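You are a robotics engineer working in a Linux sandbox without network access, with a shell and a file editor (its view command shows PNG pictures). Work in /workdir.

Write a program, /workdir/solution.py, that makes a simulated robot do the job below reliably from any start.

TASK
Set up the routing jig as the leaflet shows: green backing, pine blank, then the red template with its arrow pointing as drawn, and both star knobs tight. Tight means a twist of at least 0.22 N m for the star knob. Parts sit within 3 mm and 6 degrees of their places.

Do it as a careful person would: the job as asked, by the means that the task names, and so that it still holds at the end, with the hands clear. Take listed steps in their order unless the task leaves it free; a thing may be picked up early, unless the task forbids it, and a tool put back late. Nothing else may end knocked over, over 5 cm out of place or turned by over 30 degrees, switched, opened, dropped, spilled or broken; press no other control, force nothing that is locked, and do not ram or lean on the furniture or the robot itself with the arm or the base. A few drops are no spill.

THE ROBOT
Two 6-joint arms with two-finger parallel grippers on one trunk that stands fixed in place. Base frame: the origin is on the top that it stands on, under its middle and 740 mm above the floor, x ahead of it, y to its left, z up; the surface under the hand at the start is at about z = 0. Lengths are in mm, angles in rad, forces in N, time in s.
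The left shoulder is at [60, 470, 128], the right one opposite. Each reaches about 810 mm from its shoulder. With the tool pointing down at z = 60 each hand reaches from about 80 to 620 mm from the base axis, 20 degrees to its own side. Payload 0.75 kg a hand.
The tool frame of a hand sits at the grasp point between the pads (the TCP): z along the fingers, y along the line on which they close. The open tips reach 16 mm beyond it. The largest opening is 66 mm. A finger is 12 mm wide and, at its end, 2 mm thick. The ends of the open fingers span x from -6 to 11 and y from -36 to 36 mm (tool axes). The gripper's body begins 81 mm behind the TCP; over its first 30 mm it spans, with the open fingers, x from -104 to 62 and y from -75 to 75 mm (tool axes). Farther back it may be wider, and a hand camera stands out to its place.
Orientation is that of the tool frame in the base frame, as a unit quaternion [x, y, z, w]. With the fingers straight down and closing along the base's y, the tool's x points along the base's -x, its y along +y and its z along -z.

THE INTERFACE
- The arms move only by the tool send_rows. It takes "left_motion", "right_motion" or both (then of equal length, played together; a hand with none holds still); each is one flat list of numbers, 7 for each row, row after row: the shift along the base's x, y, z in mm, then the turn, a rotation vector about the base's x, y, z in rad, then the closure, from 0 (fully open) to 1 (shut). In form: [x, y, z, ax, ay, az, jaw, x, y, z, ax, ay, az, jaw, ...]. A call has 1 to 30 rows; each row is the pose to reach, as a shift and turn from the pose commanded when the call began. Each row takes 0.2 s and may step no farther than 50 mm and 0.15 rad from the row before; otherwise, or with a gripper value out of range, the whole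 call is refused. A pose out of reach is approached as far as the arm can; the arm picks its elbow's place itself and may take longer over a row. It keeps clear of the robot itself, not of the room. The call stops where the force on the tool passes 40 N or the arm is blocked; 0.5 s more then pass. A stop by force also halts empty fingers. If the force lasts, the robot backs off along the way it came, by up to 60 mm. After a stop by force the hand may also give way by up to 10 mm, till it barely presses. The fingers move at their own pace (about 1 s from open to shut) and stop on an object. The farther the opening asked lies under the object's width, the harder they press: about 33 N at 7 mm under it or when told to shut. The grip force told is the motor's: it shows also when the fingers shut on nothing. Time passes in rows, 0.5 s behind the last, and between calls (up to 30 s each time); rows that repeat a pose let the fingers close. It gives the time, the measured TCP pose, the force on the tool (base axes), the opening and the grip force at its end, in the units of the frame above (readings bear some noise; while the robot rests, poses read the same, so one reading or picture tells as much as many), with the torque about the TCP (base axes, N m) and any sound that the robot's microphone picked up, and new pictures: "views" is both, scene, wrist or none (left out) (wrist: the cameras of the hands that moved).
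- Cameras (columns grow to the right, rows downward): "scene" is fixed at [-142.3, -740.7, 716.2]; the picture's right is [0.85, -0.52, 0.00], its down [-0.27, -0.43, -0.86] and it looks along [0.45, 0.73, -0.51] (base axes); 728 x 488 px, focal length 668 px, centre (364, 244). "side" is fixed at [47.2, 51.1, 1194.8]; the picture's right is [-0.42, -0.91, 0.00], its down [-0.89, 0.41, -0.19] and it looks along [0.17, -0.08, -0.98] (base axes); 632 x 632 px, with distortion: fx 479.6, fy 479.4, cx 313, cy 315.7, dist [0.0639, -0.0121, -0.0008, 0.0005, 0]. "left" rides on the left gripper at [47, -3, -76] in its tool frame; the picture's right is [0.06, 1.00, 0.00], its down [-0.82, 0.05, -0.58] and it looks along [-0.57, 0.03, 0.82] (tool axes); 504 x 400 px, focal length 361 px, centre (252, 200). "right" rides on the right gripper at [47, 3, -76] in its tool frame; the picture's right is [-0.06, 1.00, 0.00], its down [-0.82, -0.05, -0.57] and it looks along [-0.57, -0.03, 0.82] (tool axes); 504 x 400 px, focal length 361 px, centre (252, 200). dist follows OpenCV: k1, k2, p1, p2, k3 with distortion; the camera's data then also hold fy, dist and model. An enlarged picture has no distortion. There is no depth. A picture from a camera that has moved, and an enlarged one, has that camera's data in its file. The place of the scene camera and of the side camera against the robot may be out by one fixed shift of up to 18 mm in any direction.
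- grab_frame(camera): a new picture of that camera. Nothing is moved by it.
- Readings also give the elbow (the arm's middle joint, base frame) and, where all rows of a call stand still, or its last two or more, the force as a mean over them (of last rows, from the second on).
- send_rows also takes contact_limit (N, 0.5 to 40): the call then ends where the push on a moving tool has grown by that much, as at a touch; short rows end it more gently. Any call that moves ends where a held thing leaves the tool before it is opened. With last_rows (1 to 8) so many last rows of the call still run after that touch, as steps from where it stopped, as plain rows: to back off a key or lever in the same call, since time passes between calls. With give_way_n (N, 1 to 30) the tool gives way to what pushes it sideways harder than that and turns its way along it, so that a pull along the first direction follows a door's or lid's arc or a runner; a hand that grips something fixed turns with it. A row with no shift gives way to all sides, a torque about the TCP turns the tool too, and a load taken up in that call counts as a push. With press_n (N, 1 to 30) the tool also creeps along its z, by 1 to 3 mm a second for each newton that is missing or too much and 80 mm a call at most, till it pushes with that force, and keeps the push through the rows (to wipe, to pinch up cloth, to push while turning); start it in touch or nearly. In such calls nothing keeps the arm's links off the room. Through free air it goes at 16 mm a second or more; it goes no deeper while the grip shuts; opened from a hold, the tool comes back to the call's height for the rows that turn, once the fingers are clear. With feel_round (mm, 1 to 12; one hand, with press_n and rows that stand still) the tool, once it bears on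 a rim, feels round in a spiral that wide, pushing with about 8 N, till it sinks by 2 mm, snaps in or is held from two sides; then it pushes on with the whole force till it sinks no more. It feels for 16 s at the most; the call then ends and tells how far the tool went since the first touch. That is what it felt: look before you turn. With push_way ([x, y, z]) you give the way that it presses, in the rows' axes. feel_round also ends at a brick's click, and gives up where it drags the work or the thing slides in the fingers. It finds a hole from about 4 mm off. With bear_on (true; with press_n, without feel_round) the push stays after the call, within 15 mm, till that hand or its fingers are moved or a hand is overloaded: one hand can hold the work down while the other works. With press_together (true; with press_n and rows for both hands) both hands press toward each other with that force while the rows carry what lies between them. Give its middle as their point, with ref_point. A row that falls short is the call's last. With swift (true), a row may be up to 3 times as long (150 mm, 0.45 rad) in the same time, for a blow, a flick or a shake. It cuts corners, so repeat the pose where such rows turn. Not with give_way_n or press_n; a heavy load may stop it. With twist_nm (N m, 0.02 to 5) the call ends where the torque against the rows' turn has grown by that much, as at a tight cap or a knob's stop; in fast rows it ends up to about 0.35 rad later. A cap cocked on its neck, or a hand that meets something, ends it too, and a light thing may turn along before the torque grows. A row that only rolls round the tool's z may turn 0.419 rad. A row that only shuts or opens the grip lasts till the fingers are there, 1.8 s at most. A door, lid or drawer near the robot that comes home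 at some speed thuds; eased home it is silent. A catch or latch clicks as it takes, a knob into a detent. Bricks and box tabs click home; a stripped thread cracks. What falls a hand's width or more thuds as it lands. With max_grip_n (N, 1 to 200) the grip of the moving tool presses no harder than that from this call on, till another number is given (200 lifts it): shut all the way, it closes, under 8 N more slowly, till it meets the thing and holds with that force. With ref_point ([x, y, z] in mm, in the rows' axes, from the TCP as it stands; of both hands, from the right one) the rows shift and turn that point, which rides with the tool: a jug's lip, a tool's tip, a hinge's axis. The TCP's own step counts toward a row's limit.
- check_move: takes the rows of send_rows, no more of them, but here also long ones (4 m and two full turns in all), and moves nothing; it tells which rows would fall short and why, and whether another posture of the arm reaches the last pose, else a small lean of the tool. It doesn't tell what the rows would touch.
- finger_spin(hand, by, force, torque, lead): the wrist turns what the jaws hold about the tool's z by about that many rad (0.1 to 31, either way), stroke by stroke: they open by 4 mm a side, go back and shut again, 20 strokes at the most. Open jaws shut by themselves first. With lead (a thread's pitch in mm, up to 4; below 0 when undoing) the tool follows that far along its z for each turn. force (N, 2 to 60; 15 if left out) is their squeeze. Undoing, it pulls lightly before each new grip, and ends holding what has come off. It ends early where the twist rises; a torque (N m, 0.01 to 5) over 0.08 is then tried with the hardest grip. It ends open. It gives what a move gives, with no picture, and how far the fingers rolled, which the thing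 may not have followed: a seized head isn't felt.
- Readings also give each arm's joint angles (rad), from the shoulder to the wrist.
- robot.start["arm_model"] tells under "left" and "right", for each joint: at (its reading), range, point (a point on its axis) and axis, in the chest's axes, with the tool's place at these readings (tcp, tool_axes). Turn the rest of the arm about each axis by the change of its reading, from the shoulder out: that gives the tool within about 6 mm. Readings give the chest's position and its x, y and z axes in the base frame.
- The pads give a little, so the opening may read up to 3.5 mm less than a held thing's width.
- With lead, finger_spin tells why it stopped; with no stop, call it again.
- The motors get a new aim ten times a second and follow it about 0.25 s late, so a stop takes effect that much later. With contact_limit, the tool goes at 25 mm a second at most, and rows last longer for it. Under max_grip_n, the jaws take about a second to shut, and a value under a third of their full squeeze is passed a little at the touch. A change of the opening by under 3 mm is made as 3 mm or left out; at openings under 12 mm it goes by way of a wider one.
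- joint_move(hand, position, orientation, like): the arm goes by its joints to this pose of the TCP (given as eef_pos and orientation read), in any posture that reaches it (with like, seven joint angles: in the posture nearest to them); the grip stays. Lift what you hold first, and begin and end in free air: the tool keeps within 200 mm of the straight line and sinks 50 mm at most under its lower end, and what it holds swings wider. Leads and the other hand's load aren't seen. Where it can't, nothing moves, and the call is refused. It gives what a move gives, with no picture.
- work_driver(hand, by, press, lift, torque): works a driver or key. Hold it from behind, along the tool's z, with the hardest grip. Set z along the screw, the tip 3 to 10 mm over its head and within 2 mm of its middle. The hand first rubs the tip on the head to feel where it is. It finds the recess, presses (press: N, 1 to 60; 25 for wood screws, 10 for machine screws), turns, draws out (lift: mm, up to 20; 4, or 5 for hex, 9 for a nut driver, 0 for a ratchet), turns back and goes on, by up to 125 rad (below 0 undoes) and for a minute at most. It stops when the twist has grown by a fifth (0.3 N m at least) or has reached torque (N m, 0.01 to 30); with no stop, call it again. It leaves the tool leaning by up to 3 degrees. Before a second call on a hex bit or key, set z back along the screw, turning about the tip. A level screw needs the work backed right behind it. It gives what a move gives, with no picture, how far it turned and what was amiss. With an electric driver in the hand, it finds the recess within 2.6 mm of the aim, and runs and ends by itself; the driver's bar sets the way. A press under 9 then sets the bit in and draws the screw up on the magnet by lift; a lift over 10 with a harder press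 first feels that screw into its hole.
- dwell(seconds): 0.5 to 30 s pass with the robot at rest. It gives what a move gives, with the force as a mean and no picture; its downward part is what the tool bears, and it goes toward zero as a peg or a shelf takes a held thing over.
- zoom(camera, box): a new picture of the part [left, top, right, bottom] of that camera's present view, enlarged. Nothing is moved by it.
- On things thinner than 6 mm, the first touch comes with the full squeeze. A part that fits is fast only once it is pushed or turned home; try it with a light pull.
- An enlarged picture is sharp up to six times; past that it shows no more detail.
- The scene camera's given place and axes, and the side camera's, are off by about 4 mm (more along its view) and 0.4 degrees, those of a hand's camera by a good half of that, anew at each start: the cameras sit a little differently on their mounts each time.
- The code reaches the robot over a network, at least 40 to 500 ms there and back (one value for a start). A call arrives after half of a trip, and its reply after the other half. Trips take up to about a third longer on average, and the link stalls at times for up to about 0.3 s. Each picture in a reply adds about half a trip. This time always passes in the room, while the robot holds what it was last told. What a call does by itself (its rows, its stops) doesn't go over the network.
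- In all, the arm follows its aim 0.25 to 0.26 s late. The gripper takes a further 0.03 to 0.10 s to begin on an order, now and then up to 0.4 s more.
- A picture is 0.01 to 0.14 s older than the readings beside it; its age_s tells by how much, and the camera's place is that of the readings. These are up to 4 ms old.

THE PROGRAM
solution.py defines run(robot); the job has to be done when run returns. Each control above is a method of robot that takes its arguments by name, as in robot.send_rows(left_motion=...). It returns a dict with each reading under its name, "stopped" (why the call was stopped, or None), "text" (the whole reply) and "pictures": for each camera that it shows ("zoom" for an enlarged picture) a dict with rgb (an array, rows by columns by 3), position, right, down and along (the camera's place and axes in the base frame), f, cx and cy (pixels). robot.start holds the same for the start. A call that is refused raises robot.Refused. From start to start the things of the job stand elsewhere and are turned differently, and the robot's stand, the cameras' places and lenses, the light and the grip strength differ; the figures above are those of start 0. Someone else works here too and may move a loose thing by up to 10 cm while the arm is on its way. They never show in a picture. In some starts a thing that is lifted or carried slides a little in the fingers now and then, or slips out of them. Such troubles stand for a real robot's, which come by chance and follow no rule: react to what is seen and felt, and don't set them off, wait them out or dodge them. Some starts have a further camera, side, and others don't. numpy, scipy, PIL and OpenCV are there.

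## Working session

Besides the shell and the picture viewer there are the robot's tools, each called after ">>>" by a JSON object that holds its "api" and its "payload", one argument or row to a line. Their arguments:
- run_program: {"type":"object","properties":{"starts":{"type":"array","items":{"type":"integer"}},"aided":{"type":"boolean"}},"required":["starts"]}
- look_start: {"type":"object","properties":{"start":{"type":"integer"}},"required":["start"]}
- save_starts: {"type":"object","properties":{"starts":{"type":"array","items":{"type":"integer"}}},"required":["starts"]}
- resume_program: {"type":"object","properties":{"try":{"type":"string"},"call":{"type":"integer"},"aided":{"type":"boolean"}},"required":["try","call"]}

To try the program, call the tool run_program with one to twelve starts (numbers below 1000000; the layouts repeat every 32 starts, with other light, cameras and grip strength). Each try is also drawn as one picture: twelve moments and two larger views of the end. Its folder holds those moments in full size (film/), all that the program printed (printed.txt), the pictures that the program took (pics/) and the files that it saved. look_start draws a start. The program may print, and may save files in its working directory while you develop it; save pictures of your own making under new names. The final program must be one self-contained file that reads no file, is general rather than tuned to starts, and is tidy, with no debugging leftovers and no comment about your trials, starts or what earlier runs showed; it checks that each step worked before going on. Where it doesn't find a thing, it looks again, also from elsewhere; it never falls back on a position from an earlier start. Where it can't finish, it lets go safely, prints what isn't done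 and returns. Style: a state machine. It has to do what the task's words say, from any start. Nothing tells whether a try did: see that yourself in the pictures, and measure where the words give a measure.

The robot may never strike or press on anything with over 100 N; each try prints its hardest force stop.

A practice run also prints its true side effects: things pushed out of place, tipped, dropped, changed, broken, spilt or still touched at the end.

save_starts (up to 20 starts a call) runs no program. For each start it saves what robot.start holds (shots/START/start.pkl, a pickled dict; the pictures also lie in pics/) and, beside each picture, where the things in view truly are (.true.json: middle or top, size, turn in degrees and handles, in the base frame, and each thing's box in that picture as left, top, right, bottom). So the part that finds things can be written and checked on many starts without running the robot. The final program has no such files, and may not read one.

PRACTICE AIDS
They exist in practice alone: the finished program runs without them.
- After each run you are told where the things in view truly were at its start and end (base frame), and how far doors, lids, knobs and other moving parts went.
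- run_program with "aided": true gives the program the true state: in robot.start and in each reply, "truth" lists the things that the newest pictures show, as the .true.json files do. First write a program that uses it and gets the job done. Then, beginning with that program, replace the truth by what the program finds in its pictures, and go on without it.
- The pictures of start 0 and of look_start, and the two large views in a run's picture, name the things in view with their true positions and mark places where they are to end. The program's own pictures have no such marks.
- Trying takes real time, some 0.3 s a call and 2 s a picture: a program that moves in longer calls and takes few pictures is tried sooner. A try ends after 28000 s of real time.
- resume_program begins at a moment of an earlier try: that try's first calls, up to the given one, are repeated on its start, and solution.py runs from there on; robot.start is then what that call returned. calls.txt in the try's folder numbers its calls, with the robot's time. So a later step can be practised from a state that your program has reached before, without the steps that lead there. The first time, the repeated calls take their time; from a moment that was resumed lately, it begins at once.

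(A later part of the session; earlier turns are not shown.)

```bash
cd /workdir; ls; ls dev src; wc -l src/*; cat src/70_job.py
```

```text
dev
out.txt
pics
runs
shots
solution.py
src
start0
tmp
dev:
an1.py
an10.py
an11.py
an12.py
an13.py
an14.py
an2.py
an20.py
an21.py
an22.py
an23.py
an24.py
an25.py
an3.py
an30.py
an31.py
an32.py
an33.py
an4.py
an40.py
an41.py
an42.py
an5.py
an6.py
an7.py
an8.py
an9.py
b.sh
bases.json
bases.py
brief.py
build.py
core.py
cover.py
crop.py
devrun.py
ed.py
ef.py
exp.py
exp2.py
exp3.py
exp4.py
exp5.py
exp6.py
exp7.py
exp8.py
exp9.py
feels.py
fitbase.py
guard.pkl
kin.py
lib.py
logger.py
maps.py
moves.py
oor.py
plantest.py
refit.py
replay.py
resume.txt
show.py
slip.py
state016.py
tools_montage.py

src:
10_geom.py
20_arm.py
30_view.py
40_things.py
50_find.py
55_detect.py
60_plan.py
70_job.py
   97 src/10_geom.py
  277 src/20_arm.py
  271 src/30_view.py
  151 src/40_things.py
  137 src/50_find.py
  110 src/55_detect.py
  382 src/60_plan.py
  511 src/70_job.py
 1936 total

# ----------------------------------------------------------------------------
# The job, as a state machine.
# ----------------------------------------------------------------------------

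class Step:
    """One part's place on the base, and three heights over it: where the part hangs clear,
    where it enters its close fit, and where the fingers let it go."""

    def __init__(self, name, kind, goal, hover, entry, release):
        self.name, self.kind, self.goal = name, kind, goal
        self.hover, self.entry, self.release = hover, entry, release
        self.thing = None       # the part, once it is in the jig to stay
        self.done = False


PEG_DEPTH = 14.0


def leaflet_steps():
    """The leaflet's steps in their order. The template's arrow points right when the fence is at the back."""
    right = rot_z(-math.pi / 2)
    sides = ("left", "right")
    return ([Step("fence", FENCE, pose([38.4, 0, 24], right), 26, 11, 0.5)]
            + [Step(side + " peg", PEG, pose([*hole, 40 - PEG_DEPTH]), 27, PEG_DEPTH, 0.5)
               for side, hole in zip(sides, PEG_HOLES)]
            + [Step("backing", BACKING, pose([-0.4, 0, 12], right), 66, 28, 21.5),
               Step("blank", BLANK, pose([-0.4, 0, 31], right), 54, 16, 4),
               Step("template", TEMPLATE, pose([0, 0, 39], right), 38, 26, 1.5)]
            + [Step(side + " collar", COLLAR, pose([*stud, 49]), 30, 18, 1) for side, stud in zip(sides, STUDS)]
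            + [Step(side + " knob", KNOB, pose([*stud, 73]), 20, 8, 7) for side, stud in zip(sides, STUDS)])


# Poses for the first look round: the TCP, then yaw, pitch and roll in degrees.
SURVEY = {
    "left": [((260, 300, 300), -20, 0, 0), ((380, 470, 300), 150, 25, 0), ((330, 260, 230), 80, 5, 0),
             ((300, 330, 220), -100, 0, 0), ((400, 330, 290), -170, 20, 0), ((190, 190, 310), -170, 20, 0),
             ((260, 110, 290), -100, 5, 0)],
    "right": [((400, -130, 280), -110, 25, 0), ((230, -20, 230), 10, 0, 20), ((230, -130, 270), 60, 0, 0),
              ((300, -30, 220), 115, -10, 0), ((380, -70, 240), 170, 10, 0)]}
# Poses over the base, in its frame, from which the left arm is calibrated where it has to be exact.
CLOSE_LOOKS = [((38, 0, 85), 180), ((-35, 45, 85), -90), ((0, 80, 115), 0), ((0, -80, 95), 90)]
PARKED = {"left": pose([300, 450, 290], tool_axes(0)), "right": pose([290, -370, 310], tool_axes(0))}
PARTS = (TEMPLATE, BACKING, BLANK, FENCE, PEG, COLLAR, KNOB)
FLOORS = (0, 19, 38, 57)    # the heights at which a stray part may have come to rest
STROKE = 5.75       # rad: the wrist's range of roll
TWIST = 0.38        # N m beyond the wrist's own friction: well over what counts as tight
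PATIENCE = 16       # so many troubles are worked round before the job is given up

State = enum.Enum("State", "SURVEY CHOOSE SEARCH APPROACH DRAG GRASP CARRY INSERT TIGHTEN STOW SET_DOWN "
                           "CHECK RECOVER FINISH END")


class Job:
    def __init__(self, robot):
        self.robot = robot
        self.arms = self.left, self.right = Arm(robot, "left"), Arm(robot, "right")
        self.steps = leaflet_steps()
        self.calibration = self.bench = self.step = self.plan = None
        self.held = None        # the pose of the held thing in the tool's frame
        self.missing = None     # a thing that is not where it was thought to be
        self.working = None     # the arm that is not parked
        self.troubles = 0

    def run(self, state=State.SURVEY):
        while state is not State.END:
            note("STATE", state.name, self.step and self.step.name, "t", max(self.left.reply["time"], self.right.reply["time"]))
            snapshot(self, state)
            try:
                state = getattr(self, state.name.lower())()
            except Stopped as stop:
                print("Stopped:", stop)
                note("STOPPED", stop)
                self.troubles += 1
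                state = State.RECOVER if self.troubles < 2 * PATIENCE else State.FINISH

    # --- Moving and looking

    def go(self, arm, tool, opening=None):
        """Bring a hand to a pose through the air, with the other arm out of the way."""
        if self.working not in (None, arm):
            self.park()
        self.working = arm
        load = None if self.held is None else apply(self.held, self.plan.thing.kind.points)
        solids = self.bench.solids(*([] if load is None else [self.plan.thing]))
        arm.travel(route(arm, tool, solids, max(arm.width, opening or 0), load), opening)

    def park(self):
        self.go(self.working, PARKED[self.working.side], FULL_OPENING)
        self.working = None

    def align(self, arm, tool, points, within, deep=3.0, tries=8):
        """Go to a pose, again and again, till the points lie close enough to their places."""
        for count in range(tries):
            ease = 1 + count / tries
            if arm.miss(tool, points) < within * ease and abs(arm.tool[2, 3] - tool[2, 3]) < deep * ease:
                break
            arm.line(tool, 12)
        note("align", count, np.round(arm.tool[:3, 3] - tool[:3, 3], 2), round(arm.miss(tool, points), 2), np.round(arm.force))

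    def look(self, arm, tag=""):
        self.robot.tag = tag
        return View(arm, arm.picture(), arm.q, arm.width)

    def look_at(self, point, distance, heading=None):
        """A list with one view of a point, or none if no hand gets one."""
        for arm in sorted(self.arms, key=lambda arm: np.linalg.norm(point - arm.chain.shoulder) - 150 * (arm is self.working)):
            tool = viewpoint(arm, point, distance, self.bench.solids(), heading)
            if tool is not None:
                self.go(arm, tool, FULL_OPENING)
                return [self.look(arm, "at")]
        return []

    def look_round(self, point, distance, count):
        """Views of a point from several sides."""
        views = self.look_at(point, distance)
        first = yaw_of(views[0].tool) + math.pi if views else 0.0
        for turn in range(1, count):
            views += self.look_at(point, distance, first + turn * 2 * math.pi / count)
        return views

    def tour(self, arm):
        """Take pictures from all of an arm's survey poses, and learn its camera from them."""
        shots = []
        for place, *angles in SURVEY[arm.side]:
            tool = pose(place, tool_axes(*np.radians(angles)))
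            if arm.joints_for(tool, 0.0) is None:
                continue
            if self.bench:
                self.go(arm, tool, FULL_OPENING)
            else:
                arm.travel([arm.joints_for(tool, 0.0)], FULL_OPENING)
            self.robot.tag = "view"
            shots.append((arm.picture(), arm.q))
        return learn_camera(arm, shots)

    # --- What is known of the things

    def loose(self, kind):
        return [thing for thing in self.bench.things if thing.kind is kind and thing.loose]

    def wanted(self, kind):
        return sum(step.kind is kind and not step.thing for step in self.steps)

    def take_stock(self, kind, views, floors):
        """Note the loose things of a kind that the views show, in place of those thought to be there."""
        wanted = self.wanted(kind)
        fits = detect(kind, views, self.bench.solids(fixed_only=True), floors)[:wanted] if wanted and views else []
        found = [Thing(kind, level(kind, fit.pose)) for fit in fits]
        for old in self.loose(kind):
            self.bench.things.remove(old)
            if len(found) < wanted and all(np.linalg.norm(old.middle - new.middle) > 15 for new in found):
                found.append(old)
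        self.bench.things += found
        note("stock", kind.name, [(np.round(t.middle, 1), round(lean_of(t.pose) * 57.3)) for t in found], [(round(f.support, 2), round(f.merit)) for f in fits])

    def add_fixture(self, kind, place):
        self.bench.things.append(Thing(kind, place, loose=False))

    def give_up_for_lost(self):
        self.missing = self.plan.thing
        self.bench.things.remove(self.missing)
        self.troubles += 1
        return State.SEARCH

    def holding(self):
        return self.plan.grasp.width - 5 < self.plan.arm.width < self.plan.grasp.width + 3

    def measure_held(self, doubt=0.25, tag=""):
        """Find how the thing sits in the fingers, which fix its middle plane: as before, or slid."""
        if not self.holding():
            raise Stopped(f"the {self.plan.thing.kind.name} has left the fingers")
        kind, view = self.plan.thing.kind, self.look(self.plan.arm, tag)
        carry = carried(inverse(self.held) @ pose(PAD))
        spin = 6 if kind is KNOB else 0.7
        spreads = [spread_of(doubt, 0.3, doubt, 0.3, doubt, spin * doubt + 0.1), spread_of(3, 0.5, 2.5, 1, 4, spin),
                   spread_of(8, 0.7, 5, 4, 12, spin)]
        best = None
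        for spread in spreads:
            fit = Fit(kind, view.tool @ self.held, carry @ spread @ carry.T, [view], tries=60, widest=50)
            note("held", np.round(six_of(inverse(view.tool) @ fit.pose @ inverse(self.held)) * [1, 1, 1, 57.3, 57.3, 57.3], 2),
                 "s%.2f n%.2f m%.1f" % (fit.support, fit.seen, fit.merit), "w", view.arm.width)
            if best is None or fit.merit > best.merit + 1.5:
                best = fit
        keep(view, kind, best.pose)
        if best.support > 0.5:
            self.held = inverse(view.tool) @ best.pose

    def tool_for(self, target):
        """The tool's pose that brings the held thing to a target; a round thing may have any spin."""
        if self.plan.thing.kind.round:
            spin = (target @ self.plan.grasp.tool)[:3, :3] @ self.held[:3, :3]
            axis = np.cross(spin[:, 2], target[:3, 2])
            target = pose(target[:3, 3], rot_of(unit(axis) * math.asin(min(np.linalg.norm(axis), 1))) @ spin)
        return target @ inverse(self.held)

    def in_place(self, views, slack):
        """Whether the views show the present step's part in its place. Taller parts may hide its edges."""
        kind, goal = self.step.kind, self.calibration.base @ self.step.goal
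        taller = [apply(step.thing.pose, hull) for step in self.steps
                  if step.done and step.goal[2, 3] > self.step.goal[2, 3] + 3 for hull in step.kind.hulls]
        spins = (0, 20, 40) if kind is KNOB else (0,)
        fit = max((Fit(kind, goal @ pose(rotation=rot_z(rad(spin))), spread_of(1, 1, 4, 2, 2, 4 * len(spins) - 3),
                       views, taller, tries=60) for spin in spins), key=lambda fit: fit.merit)
        note("placed", self.step.name, np.round(apply(inverse(goal) @ fit.pose, kind.middle) - kind.middle, 2), "%.1f deg s%.2f n%.2f" % (lean_of(inverse(goal) @ fit.pose) * 57.3, fit.support, fit.seen))
        keep(views[-1], kind, fit.pose)
        return fit.support > 0.55 - slack / 20 and self.at_goal(fit.pose, slack)

    def at_goal(self, place, slack):
        """Whether a measured pose is the present step's goal, with some slack for the doubt in the measurement."""
        kind, back = self.step.kind, inverse(self.calibration.base @ self.step.goal)
        shift = apply(back @ place, kind.middle) - kind.middle
        turn = lean_of(place) if kind.round else min(np.linalg.norm(vector_of((back @ like)[:3, :3]))
                                                     for like in alike(kind, place))
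        return np.hypot(*shift[:2]) < 2.8 + slack / 2 and abs(shift[2]) < 3 + slack and turn < rad(6 + slack)

    def tick_off(self, thing):
        thing.pose, thing.loose = self.calibration.base @ self.step.goal, False
        self.step.thing, self.step.done = thing, True
        return State.CHOOSE

    # --- The states

    def survey(self):
        """Raise both hands, look round, calibrate on the base, and find all parts."""
        self.bench = None
        for arm in (self.right, self.left):
            self.working, tool, shoulder = arm, arm.tool, arm.chain.shoulder
            out = (tool[:3, 3] - shoulder) * [1, 1, 0]
            up = pose(shoulder * [1, 1, 0] + out * min(1, 400 / np.linalg.norm(out)) + UP * 300, tool[:3, :3])
            stops = [arm.joints_for(stop, 0.0) for stop in (up, PARKED[arm.side])]
            arm.travel([q for q in stops if q is not None], FULL_OPENING)
            arm.learn_play()
        views = self.tour(self.left)
        self.calibration = Calibration(self.arms, rough_base(views)[1])
        self.calibration.learn(views)
        if len(self.calibration.sightings) < 2:
            raise Stopped("the base is not to be seen")
        self.bench = Bench(self.calibration)
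        self.add_fixture(LEAFLET, find_leaflet(self.calibration.base, views).pose)
        for place, yaw in CLOSE_LOOKS:
            tool = self.calibration.base @ pose(place, tool_axes(rad(yaw)))
            q = self.left.joints_for(tool)
            if q is not None and min(clearances(self.left, q, FULL_OPENING, self.bench.solids())) > 5:
                self.go(self.left, tool)
                views.append(self.look(self.left, "low"))
        self.calibration.learn(views)
        more = self.tour(self.right)
        self.calibration.learn(more)
        views += more
        self.bench.things[0].pose = find_leaflet(self.calibration.base, views).pose
        for fit in detect(HOLDER, views, self.bench.solids(), [0])[:1]:
            self.add_fixture(HOLDER, level(HOLDER, fit.pose))
        for kind in PARTS:
            self.take_stock(kind, views, [REST.height if kind is TEMPLATE else 0])
        for thing in self.loose(TEMPLATE):
            self.add_fixture(REST, raised(thing.pose, -TEMPLATE.height))
        note("calib", np.round(self.calibration.base[:2, 3], 1), len(self.calibration.sightings), self.left.play * 1e3, self.right.play * 1e3, self.left.offset, self.right.offset)
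        return State.CHOOSE

    def choose(self):
        """Plan the first step that is still to do."""
        self.step = next((step for step in self.steps if not step.done), None)
        if self.step is None or self.troubles > PATIENCE:
            return State.FINISH
        if self.step.thing:
            return State.APPROACH
        things = self.loose(self.step.kind)
        for thing in things:
            if self.step.kind is not KNOB and self.at_goal(thing.pose, 2):
                return self.tick_off(thing)
        planners = [Planner(self.bench, thing, self.step) for thing in things]
        plans = [planner.plan() for planner in planners]
        if not any(plans):
            plans = [planner.make_room() for planner in planners]
        if not any(plans):
            self.troubles += 3
            return State.SEARCH
        self.plan = min(filter(None, plans), key=lambda plan: plan.cost)
        self.plan.thing.pose = self.plan.seen_as
        note("plan", self.plan.arm.side, round(self.plan.cost, 2), self.plan.installs, np.round(self.plan.seen_as[:3, 3]),
             np.round(self.plan.grasp.tool[:3, 3], 1), np.round(self.plan.target[:3, 3]))
        return State.APPROACH

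    def search(self):
        """Look for a part: first round where it was last, then all over the bench."""
        missing, self.missing = self.missing, None
        kind = missing.kind if missing else self.step.kind
        if missing:
            known = len(self.loose(kind))
            self.take_stock(kind, self.look_round(missing.middle * [1, 1, 0], 310, 2), FLOORS)
            if len(self.loose(kind)) > known:
                return State.CHOOSE
        views = []
        for column, x in enumerate((170, 340, 510)):
            for y in range(-140, 600, 175)[::(-1) ** column]:
                views += self.look_at(np.array([x, y, 0.0]), 340, 2.4 * self.troubles)
        for other in PARTS:
            self.take_stock(other, views, FLOORS if other is kind else [REST.height if other is TEMPLATE else 0])
        return State.CHOOSE

    def approach(self):
        """Hover over the part and measure it from near by."""
        plan, kind = self.plan, self.plan.thing.kind
        self.go(plan.arm, plan.thing.pose @ plan.grasp.entry @ pose(-UP * APPROACH), FULL_OPENING)
        view, resting = self.look(plan.arm, "near"), lean_of(plan.thing.pose) < 0.01
        depth, tilt = (0.8, 0.7) if resting and plan.thing.middle[2] < 21 else (2, 2.5)
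        fit = Fit(kind, plan.thing.pose, spread_of(2, 2, depth, tilt, tilt, 12 if kind is KNOB else 2), [view], tries=40)
        note("near", np.round(six_of(inverse(plan.thing.pose) @ fit.pose) * [1, 1, 1, 57.3, 57.3, 57.3], 2), "s%.2f n%.2f" % (fit.support, fit.seen))
        keep(view, kind, fit.pose)
        if fit.support > 0.5:
            plan.thing.pose = level(kind, fit.pose) if kind.round and resting else fit.pose
        elif not self.step.thing:
            return self.give_up_for_lost()
        return State.TIGHTEN if self.step.thing else State.DRAG if plan.drags else State.GRASP

    def drag(self):
        """Press the fingertips on the part and draw it to where it can be taken."""
        plan, arm = self.plan, self.plan.arm
        tool, shift = plan.thing.pose @ plan.grasp.tool, (plan.target - plan.seen_as)[:3, 3]
        arm.line(raised(tool, 5), 12, opening=plan.grasp.opening)
        self.align(arm, raised(tool, 1), [PAD], 2, 1.5, 3)
        before = arm.tool
        arm.wipe(shift, 5)
        moved = (arm.tool - before)[:3, 3] * [1, 1, 0]
        note("dragged", shift, moved, arm.force)
        arm.line(raised(arm.tool, APPROACH), 12)
        plan.thing.pose = shifted(plan.thing.pose, moved)
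        return self.give_up_for_lost()

    def grasp(self):
        """Lower the fingers round the part, shut them and lift it."""
        plan, arm = self.plan, self.plan.arm
        tool = plan.thing.pose @ plan.grasp.entry
        depth = max(16 - apply(inverse(plan.grasp.entry), plan.thing.kind.hulls[0])[:, 2].min(), 0)
        ready = tool @ pose(-UP * min(depth + 5, 25))
        arm.line(ready, 12, opening=plan.grasp.opening)
        self.align(arm, ready, [PAD], 1.2, 4, 3)
        self.align(arm, tool, [PAD], 1.0, 1.4, 5)
        arm.grip(0)
        note("shut", arm.width, np.round(six_of(inverse(tool) @ arm.tool) * [1, 1, 1, 57.3, 57.3, 57.3], 2))
        if not self.holding():
            raise Stopped(f"the fingers did not shut on the {plan.thing.kind.name}")
        self.held = pose((inverse(arm.tool) @ tool)[:3, 3] * [1, 0, 1]) @ inverse(plan.grasp.tool)
        arm.line(raised(arm.tool, 16), 6, rest=0, relax=False)
        arm.line(raised(tool, 40))
        self.measure_held(0.6, "lifted")
        return State.CARRY

    def carry(self):
        """Bring the part over its target."""
        plan = self.plan
        self.go(plan.arm, self.tool_for(raised(plan.target, self.step.hover if plan.installs else 25)))
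        return State.INSERT if plan.installs else State.SET_DOWN

    def insert(self):
        """Line the part up with its place and bring it in; if it will not go, try again with a wider search."""
        plan, arm, step, kind = self.plan, self.left, self.step, self.step.kind
        for attempt in range(3):
            if kind is KNOB:
                arm.roll(arm.roll_left - STROKE, 0)
                plan.target = pose(plan.target[:3, 3], rot_z(yaw_of(arm.tool @ inverse(plan.grasp.tool))))
            self.measure_held(tag="hover")
            tool = self.tool_for(plan.target)
            ends = apply(self.held, [[x * kind.size[0] * (not kind.round), 0, -kind.height] for x in (-0.4, 0.4)])
            if step.hover - step.entry > 25:
                self.align(arm, raised(tool, step.hover - 6), ends, 0.9)
            self.align(arm, raised(tool, step.entry + 3), ends, 0.45)
            if kind is KNOB and self.start_thread(tool, attempt):
                plan.thing.pose, plan.thing.loose, step.thing = arm.tool @ self.held, False, plan.thing
                self.held = None
                return State.TIGHTEN
            if kind is not KNOB and self.seat(tool, attempt):
                self.let_go(step.hover - step.release + 15)
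                return State.CHECK
            arm.line(raised(arm.tool, step.hover - step.entry))
        self.troubles += 2
        return State.STOW

    def lower(self, tool, height):
        """Push down to a height over a pose, and tell how far the hand was held back."""
        self.left.line(raised(tool, height), 3, pressing=True)
        note("down", height, np.round(self.left.tool[:3, 3] - raised(tool, height)[:3, 3], 2), np.round(self.left.force))
        return self.left.tool[2, 3] - tool[2, 3] - height

    def seat(self, tool, attempt):
        """Lower the held part into its fit, feeling for the way if need be. Tell whether it went in."""
        arm, step = self.left, self.step
        hangs_free = step.kind in (BACKING, BLANK)
        if not hangs_free or self.lower(tool, max(step.release, step.entry - 8)) > 3:
            arm.feel(3 + attempt, 8)
        if hangs_free and step.release + 2 < arm.tool[2, 3] - tool[2, 3] < step.entry - 4:
            self.lower(tool, step.release)
        self.measure_held(tag="down")
        off = inverse(self.plan.target) @ arm.tool @ self.held
        note("reached", np.round(six_of(off) * [1, 1, 1, 57.3, 57.3, 57.3], 2), np.round(arm.force))
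        return off[2, 3] < step.entry - 3.5

    def start_thread(self, tool, attempt):
        """Press the knob on its stud and turn it once. Tell by a light pull whether the thread has taken."""
        arm = self.left
        if attempt:
            arm.feel(1 + attempt, 6)
        self.lower(tool, self.step.entry - 6)
        arm.roll(arm.roll_left, 0)
        pressed = arm.tool
        arm.line(raised(pressed, 8), 3, pressing=True)
        note("pull", np.round(pressed[:3, 3] - tool[:3, 3], 2), np.round(arm.tool[:3, 3] - pressed[:3, 3], 2), np.round(arm.force))
        return self.holding() and arm.tool[2, 3] - pressed[2, 3] < 3.5

    def tighten(self):
        """Turn the knob down stroke by stroke; where it resists, twist on in small steps till it is tight."""
        arm, knob, grasp = self.left, self.plan.thing, self.plan.grasp
        place, flat = raised(self.plan.target, 2.5)[:3, 3], math.pi / 3
        idle, most = [], 0.0
        for _ in range(16):
            askew = wrap(yaw_of(arm.tool @ inverse(grasp.tool)) - yaw_of(knob.pose), flat)
            arm.roll(askew - (STROKE - arm.roll_left + askew) // flat * flat, grasp.opening)
            self.align(arm, pose(place, rot_z(yaw_of(arm.tool @ inverse(grasp.tool)))) @ grasp.tool, [PAD], 1.8, 2.5, 3)
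            if arm.roll(arm.roll_left, 0, twist_nm=0.15):
                for _ in range(int(min(arm.roll_left, 1.3) / 0.12)):
                    arm.roll(0.12, 0, 0.06)
                    most = max(most, arm.twist - np.median(idle or [0.1]))
                    note("twist", arm.twist, arm.width, most)
                    if most > TWIST:
                        break
            else:
                idle.append(arm.twist)
            note("stroke", round(arm.q[5], 2), arm.twist, arm.width, np.round(arm.tool[:3, 3] - place, 1), np.round(arm.force))
            knob.pose = pose(place, rot_z(yaw_of(arm.tool @ inverse(grasp.tool))))
            if most > TWIST:
                break
        if most < 0.75 * TWIST:
            self.troubles += PATIENCE // 2
            raise Stopped(f"the {self.step.name} does not get tight")
        self.let_go(40)
        return State.CHECK

    def let_go(self, height):
        arm = self.plan.arm
        if self.held is not None:
            self.plan.thing.pose, self.held = arm.tool @ self.held, None
        arm.grip(self.plan.grasp.opening)
        arm.line(arm.tool @ pose(-UP * height), 12)

    def stow(self):
        """Find a free spot for the held part, to take it afresh from there."""
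        plan = Planner(self.bench, self.plan.thing, self.step).put_away(self.plan.arm, self.plan.grasp)
        if plan is None:
            return State.FINISH
        self.plan = plan
        return State.CARRY

    def set_down(self):
        """Stand the part on a free spot, to take it again with another grasp or the other hand."""
        plan, arm = self.plan, self.plan.arm
        self.measure_held(tag="hover")
        tool = self.tool_for(plan.target)
        self.align(arm, raised(tool, 5), [PAD], 3, 2.5, 3)
        for depth in (1.5, 4):
            if arm.tool[2, 3] > tool[2, 3] + 0.7 and arm.force[2] < 5:
                arm.line(raised(tool, -depth), 3)
        note("set", np.round(arm.tool[:3, 3] - tool[:3, 3], 2), np.round(arm.force))
        self.let_go(APPROACH)
        plan.thing.pose = level(plan.thing.kind, plan.thing.pose)
        return State.CHOOSE

    def check(self):
        """See that the part lies in its place; if in doubt, look from other sides as well."""
        self.plan.thing.pose = self.plan.target
        self.left.grip(FULL_OPENING)
        views = [self.look(self.left, "placed")]
        if self.in_place(views, 0.5) or self.in_place(views + self.look_round(self.plan.thing.middle, 190, 2), 2):
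            return self.tick_off(self.plan.thing)
        print(f"The {self.step.name} is not in its place.")
        return State.FINISH if self.step.thing else self.give_up_for_lost()

    def recover(self):
        """After a stop or a lost part: get clear, and take up the work where it stands."""
        arm = self.working
        if self.held is not None:
            arm.grip(0)
            if self.holding():
                arm.line(raised(arm.tool, 25))
                return State.STOW if self.plan.installs and self.troubles % 2 == 0 else State.CARRY
            self.plan.thing.pose, self.held = arm.tool @ self.held, None
            arm.line(raised(arm.tool, 30))
            over_place = np.linalg.norm((self.plan.thing.pose - self.plan.target)[:2, 3]) < 8
            return State.CHECK if self.plan.installs and over_place and self.step.kind is not KNOB else self.give_up_for_lost()
        if arm and arm.tool[2, 3] < 160:
            arm.grip(max(arm.opening, self.plan.grasp.opening if self.plan else FULL_OPENING))
            arm.line(arm.tool @ pose(-UP * APPROACH))
        return State.CHOOSE if self.bench and self.step else State.SURVEY

    def finish(self):
        """Let go of what is still held, low over what is under it; bring the hand clear; tell what is not done."""
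        try:
            if self.held is not None:
                self.working.touch_down()
                self.let_go(APPROACH)
            if self.working and self.bench:
                self.park()
        except Stopped as stop:
            print("Stopped:", stop)
        undone = [step.name for step in self.steps if not step.done]
        print("Not done: " + ", ".join(undone) if undone else "The jig is set up.")
        return State.END


def run(robot):
    Job(robot).run()
```

```bash
cd /workdir; cat src/10_geom.py src/20_arm.py
```

```text
import copy
import enum
import functools
import itertools
import math

import cv2
import numpy as np
from scipy.spatial.transform import Rotation

# ----------------------------------------------------------------------------
# Geometry. A pose is a 4 x 4 matrix; lengths are in mm, angles in rad.
# ----------------------------------------------------------------------------

UP = np.array([0.0, 0.0, 1.0])
TOOL_DOWN = np.diag([-1.0, 1.0, -1.0])
rad = math.radians


def rot_x(a):
    c, s = math.cos(a), math.sin(a)
    return np.array([[1, 0, 0], [0, c, -s], [0, s, c]])


def rot_y(a):
    c, s = math.cos(a), math.sin(a)
    return np.array([[c, 0, s], [0, 1, 0], [-s, 0, c]])


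def rot_z(a):
    c, s = math.cos(a), math.sin(a)
    return np.array([[c, -s, 0], [s, c, 0], [0, 0, 1]])


def rot_of(vector):
    return cv2.Rodrigues(np.asarray(vector, float))[0]


def vector_of(rotation):
    return Rotation.from_matrix(rotation).as_rotvec()


def pose(position=(0, 0, 0), rotation=None):
    m = np.eye(4)
    m[:3, 3] = position
    if rotation is not None:
        m[:3, :3] = rotation
    return m


def inverse(m):
    return pose(-m[:3, :3].T @ m[:3, 3], m[:3, :3].T)


def apply(m, points):
    return np.asarray(points, float) @ m[:3, :3].T + m[:3, 3]


def nudge(six):
    """The pose of a shift (first three) and a rotation vector (last three)."""
    return pose(six[:3], rot_of(six[3:]))


def six_of(m):
    return np.r_[m[:3, 3], vector_of(m[:3, :3])]


def shifted(m, shift):
    return pose(shift) @ m


def raised(m, height):
    return shifted(m, UP * height)


def yaw_of(m):
    return math.atan2(m[1, 0], m[0, 0])


def lean_of(m):
    """The angle between a pose's z axis and the vertical."""
    return math.acos(np.clip(m[2, 2], -1, 1))


def wrap(angle, period=2 * math.pi):
    return (angle + period / 2) % period - period / 2


def unit(v):
    v = np.asarray(v, float)
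    return v / np.maximum(np.linalg.norm(v, axis=-1, keepdims=True), 1e-9)


def tool_axes(yaw, pitch=0.0, roll=0.0):
    """Fingers down, turned by yaw; a pitch above 0 swings them to the camera's side."""
    return rot_z(yaw) @ rot_y(pitch) @ rot_x(roll) @ TOOL_DOWN


# ----------------------------------------------------------------------------
# The arm: kinematics, and moves that allow for its sag and friction.
# ----------------------------------------------------------------------------

JOINTS = [0, 1, 3, 4, 5, 6]
FULL_OPENING = 66.0
HEADINGS = (-1.13, 1.325)   # beyond these readings of the first joint the robot's own guard halts the arm


class Stopped(Exception):
    """A move ended early: the arm met something, or its load left the fingers."""


class Chain:
    """Closed-form kinematics of one arm, with the sizes that the robot tells."""

    def __init__(self, model, chest):
        points = np.array(model["point"]) + chest
        self.shoulder = points[1]
        self.sign = math.copysign(1, model["axis"][0][2])
        self.upper = np.linalg.norm(points[3] - points[1])
        self.fore = np.linalg.norm(points[5] - points[3])
        self.hand = np.linalg.norm(np.array(model["tcp"]) + chest - points[5])
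        upper = rot_z(-self.sign * model["at"][0]) @ (points[3] - points[1])
        self.crank = math.atan2(upper[0], upper[2]) - model["at"][1]
        self.limits = np.array(model["range"])[JOINTS]

    def links(self, q):
        """The elbow, the wrist and the tool's pose."""
        s = self.sign
        turn = rot_z(s * q[0])
        elbow = self.shoulder + turn @ rot_y(q[1] + self.crank)[:, 2] * self.upper
        fore = turn @ rot_y(q[1] + q[2])
        wrist = elbow + fore[:, 2] * self.fore
        axes = fore @ rot_z(s * q[3]) @ rot_y(q[4]) @ rot_z(s * q[5])
        return elbow, wrist, pose(wrist + axes[:, 2] * self.hand, axes)

    def forward(self, q):
        return self.links(q)[2]

    def solve(self, tool):
        """The joint angles of a tool pose, or None where the arm is too short."""
        s = self.sign
        w = tool[:3, 3] - tool[:3, 2] * self.hand - self.shoulder
        heading, out = math.atan2(w[1], w[0]), math.hypot(w[0], w[1])
        cosine = (w @ w - self.upper ** 2 - self.fore ** 2) / (2 * self.upper * self.fore)
        if abs(cosine) > 1:
            return None
        bend = math.acos(cosine)
        upper = math.atan2(out, w[2]) - math.atan2(
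            self.fore * math.sin(bend), self.upper + self.fore * cosine)
        r = (rot_z(heading) @ rot_y(upper + bend)).T @ tool[:3, :3]
        return np.array([s * heading, upper - self.crank, bend + self.crank,
                         s * math.atan2(r[1, 2], r[0, 2]), math.acos(np.clip(r[2, 2], -1, 1)),
                         s * math.atan2(r[2, 1], -r[2, 0])])

    def sag(self, q):
        """How far the arm's own weight draws each joint from its command."""
        elbow, wrist, tool = self.links(q)
        out = rot_z(self.sign * q[0])[:, 0]
        hand = tool[:3, 3] - 125 * tool[:3, 2] - 15 * tool[:3, 0]
        beyond_elbow = ((wrist - elbow) / 2 + hand - elbow) @ out
        beyond_shoulder = beyond_elbow + 2.8 * (elbow - self.shoulder) @ out
        return np.array([0, 2.2e-5 * beyond_shoulder, 2.2e-5 * beyond_elbow, 0, 0, 0])


class Arm:
    """One arm. Its methods take and give true poses, not those that the motors read."""

    def __init__(self, robot, side):
        self.robot, self.side = robot, side
        self.chain = Chain(robot.start["arm_model"][side], np.array(robot.start["chest position"]))
        self.offset = np.zeros(6)       # true joint angles less the readings
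        self.play = np.array([4.0, 10.0, 8.0, 2.5, 2.0, 6.0]) / 1000
        self.wind = np.zeros(6)         # how far each command leads its joint
        self.caution = 4.0              # the room kept from where the robot's guard steps in
        self.opening = FULL_OPENING
        self.grey = np.zeros(3)         # the bench's colour in this hand's camera
        self.read(robot.start)
        self.mount = inverse(self.tool) @ told_pose(robot.start["pictures"][side])
        self.first_mount = self.mount   # the camera's pose in the tool's frame, before calibration

    def read(self, reply):
        """Take in a reply. The joint angles are coarse and the told axes noisy: blend them."""
        q = np.array(reply[self.side + "_joint angles"])[JOINTS]
        told = pose(reply[self.side + "_eef_pos"],
                    Rotation.from_quat(reply[self.side + "_orientation"]).as_matrix())
        back = inverse(self.chain.forward(q))
        slope = np.array([six_of(back @ self.chain.forward(q + step)) for step in np.eye(6) * 1e-4]).T / 1e-4
        weight = 1 / np.array([0.12, 0.12, 0.12, 0.002, 0.002, 0.002])
        self.q = q + np.linalg.lstsq(np.vstack([slope * weight[:, None], np.eye(6) / 0.0007]),
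                                     np.r_[six_of(back @ told) * weight, np.zeros(6)], rcond=None)[0]
        self.reply = reply
        self.width = reply[self.side + "_grip_width"]
        self.force = np.array(reply[self.side + "_force"])
        self.twist = reply[self.side + "_wrist_torque"][2]

    @property
    def tool(self):
        return self.chain.forward(self.q + self.offset)

    def joints_for(self, tool, margin=0.06):
        """The readings at which the tool truly has this pose; None if out of range."""
        q = self.chain.solve(tool)
        if q is None:
            return None
        q = q - self.offset
        low, high = self.chain.limits.T
        awkward = (q[2] - self.chain.crank < 0.25 or q[4] < 0.25 or abs(q[3]) > 1.7
                   or not HEADINGS[0] + margin / 5 < q[0] < HEADINGS[1] - margin / 5)
        return None if awkward or (q < low + margin).any() or (q > high - margin).any() else q

    @property
    def command(self):
        return self.chain.forward(self.q + self.wind - self.chain.sag(self.q))

    def may_go(self, tool, opening):
        """Whether the robot's guard lets the hand come down to this pose, and a little beyond."""
        ways = [(middle - tool[:3, 3]) * [1, 1, 0] for middle in (self.chain.shoulder, np.zeros(3))]
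        close = [way for way, reach in zip(ways, (260, 170)) if np.linalg.norm(way) < reach]
        if not close:
            return True
        goal = self.joints_for(shifted(tool, self.caution * (unit(close[0]) - UP)), 0.0)
        if goal is None:
            return False
        first, rows = self.command, []
        clear = self.joints_for(pose(self.chain.shoulder * [1, 1, 0] + [330, 0, 250], tool_axes(0)), 0.0)
        clear[[0, 5]] = goal[[0, 5]]
        for q in self.swing(self.q, clear, 120.0) + self.swing(clear, goal, 60.0):
            aim = self.chain.forward(q)
            rows += [*(aim - first)[:3, 3], *vector_of(aim[:3, :3] @ first[:3, :3].T), 1 - opening / FULL_OPENING]
        reply = self.robot.check_move(**{self.side + "_motion": [float(v) for v in rows]})
        return "fall short" not in reply["text"]

    def send(self, aims, opening, **options):
        """Run through commanded poses, and tell what stopped the arm, if anything."""
        first, jaw = self.command, float(np.clip(1 - opening / FULL_OPENING, 0, 1))
        self.opening = opening
        for start in range(0, len(aims), 30):
            rows = [float(value) for aim in aims[start:start + 30]
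                    for value in (*(aim - first)[:3, 3], *vector_of(aim[:3, :3] @ first[:3, :3].T), jaw)]
            try:
                self.read(self.robot.send_rows(**{self.side + "_motion": rows, "views": "none", **options}))
            except self.robot.Refused as refusal:
                raise Stopped(refusal)
            if self.reply["stopped"] or "out of reach" in self.reply["text"]:
                self.wind = self.chain.sag(self.q)
                self.caution += 3 * ("robot's body" in self.reply["text"])
                return self.reply["stopped"] or "out of reach"
            first = aims[start:start + 30][-1]
        return None

    def follow(self, path, opening=None, rest=1, relax=True, pressing=False):
        """Run through a list of joint readings, each joint's command leading it by its friction.

        With relax, a last row takes that lead back, so that the joints do not creep on.
        With pressing, the hand may be held back by what it touches.
        """
        previous, wind, commands = self.q, self.wind, []
        for q in path:
            wind = np.clip(wind + self.play * (q - previous) / 0.0005, -self.play, self.play)
            commands.append(q + wind - self.chain.sag(q))
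            previous = q
        commands += commands[-1:] * rest + [commands[-1] - wind] * relax
        aims = [self.command]
        for command in commands:
            last, aim = aims[-1], self.chain.forward(command)
            shift, turn = aim[:3, 3] - last[:3, 3], vector_of(last[:3, :3].T @ aim[:3, :3])
            parts = math.ceil(max(np.linalg.norm(shift) / 48, np.linalg.norm(turn) / 0.145, 1))
            aims += [pose(last[:3, 3] + shift * t, last[:3, :3] @ rot_of(turn * t))
                     for t in np.arange(1, parts + 1) / parts]
        stop = self.send(aims[1:], self.opening if opening is None else opening)
        if stop:
            raise Stopped(stop)
        lead = wind + previous - self.q
        self.wind = (lead if pressing else np.clip(lead, -self.play, self.play)) - wind * relax

    def feel(self, width, force):
        """Press down, feel round for a hole, and push on till the hand sinks no more."""
        stop = self.send([self.command], self.opening, press_n=force, feel_round=width, push_way=[0, 0, -1])
        note("feel", stop)

    def wipe(self, shift, force):
        """Press down on what is under the fingertips, and keep pressing along a shift."""
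        count = math.ceil(np.linalg.norm(shift) / 5)
        steps = np.r_[0, 0, 0, np.arange(1, count + 1) / count, 1]
        stop = self.send([shifted(self.command, shift * t) for t in steps], self.opening, press_n=force, push_way=[0, 0, -1])
        note("wipe", stop, self.reply["text"][-300:])
        self.wind = self.chain.sag(self.q)

    def touch_down(self):
        """Sink straight down till the hand or its load bears on something."""
        drops = np.arange(10, self.tool[2, 3] + 10, 10)
        self.send([raised(self.command, -drop) for drop in drops], self.opening, contact_limit=8)

    def roll(self, angle, opening, step=0.41, **options):
        """Set the fingers, then turn the hand about its own axis. Tell whether a twist ended the turn."""
        count, commanded = int(abs(angle) / step) + 1, self.q + self.wind
        stop = self.send([self.command @ pose(rotation=rot_z(angle * row / count))
                          for row in range(opening == self.opening, count + 1)], opening, **options)
        if stop and "torque" not in stop:
            raise Stopped(stop)
        if not stop:
            self.wind = np.r_[(commanded - self.q)[:5], math.copysign(self.play[5], self.chain.sign * angle)]
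        return bool(stop)

    @property
    def roll_left(self):
        """How far the hand can still turn about its own axis, clockwise as seen from the wrist."""
        return self.chain.limits[5, 1] - 0.15 - self.chain.sign * self.q[5]

    def learn_play(self):
        """Rock all joints to and fro to learn how far friction lets each one trail."""
        middle, swing = self.q, np.array([1, -1, -1, 1, 1, 1]) * 0.02
        misses = []
        for way in (1, -1, 1, -1):
            goal = middle + way * swing
            self.follow([self.q + (goal - self.q) * t for t in (1 / 3, 2 / 3, 1)], relax=False)
            misses.append((goal - self.q) * np.sign(way * swing))
        before = self.play
        self.play = np.clip(before + np.mean(misses[1:], axis=0) / 2, 0.0005, 0.03)
        self.wind = -np.sign(swing) * self.play

    def swing(self, start, goal, step=40.0):
        """The joint readings along a way that swings round the shoulder."""
        chain, ends = self.chain, []
        for q in (start, goal):
            m, back = chain.forward(q), rot_z(-chain.sign * q[0])
            ends.append((back @ (m[:3, 3] - chain.shoulder), back @ m[:3, :3] @ rot_z(-chain.sign * q[5])))
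        lean, change = vector_of(ends[0][1].T @ ends[1][1]), goal - start
        length = math.hypot(change[0] * max(ends[0][0][0], ends[1][0][0]), np.linalg.norm(ends[1][0] - ends[0][0]))
        turn = math.hypot(change[0] - change[5], np.linalg.norm(lean))
        count = math.ceil(max(length, turn * 320, 1) / step)
        path = []
        for t in np.arange(1, count + 1) / count:
            q = start + t * change
            heading = rot_z(chain.sign * q[0])
            between = chain.solve(pose(chain.shoulder + heading @ (ends[0][0] * (1 - t) + ends[1][0] * t),
                                       heading @ ends[0][1] @ rot_of(lean * t) @ rot_z(chain.sign * q[5])))
            if between is not None:
                between[5] = q[5] + wrap(between[5] - q[5])
            path.append(q if between is None else between)
        return path

    def travel(self, stops, opening=None):
        """Go through free air by way of some joint readings."""
        path, start = [], self.q
        for goal in stops:
            path += self.swing(start, goal) + [goal]
            start = goal
        self.follow(path, opening, rest=0)

    def line(self, tool, speed=15.0, **options):
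        """Move straight to a pose, by at most speed mm a row."""
        start = self.tool
        shift, turn = tool[:3, 3] - start[:3, 3], vector_of(start[:3, :3].T @ tool[:3, :3])
        count = min(24, math.ceil(max(np.linalg.norm(shift) / speed, np.linalg.norm(turn) / 0.08, 1)))
        path = [self.chain.solve(pose(start[:3, 3] + shift * t, start[:3, :3] @ rot_of(turn * t)))
                for t in np.arange(1, count + 1) / count]
        self.follow([q - self.offset for q in path if q is not None] or [self.q], **options)

    def miss(self, tool, points):
        """How far points that ride with the tool lie sideways from their places at this pose."""
        return np.linalg.norm((apply(self.tool, points) - apply(tool, points))[:, :2], axis=1).max()

    def grip(self, opening):
        self.follow([self.q], opening, rest=2, relax=False)

    def picture(self):
        return self.robot.grab_frame(camera=self.side)["pictures"][self.side]


def told_pose(picture):
    u, _, vt = np.linalg.svd(np.array([picture[k] for k in ("right", "down", "along")]).T)
    return pose(picture["position"], u @ vt)
```

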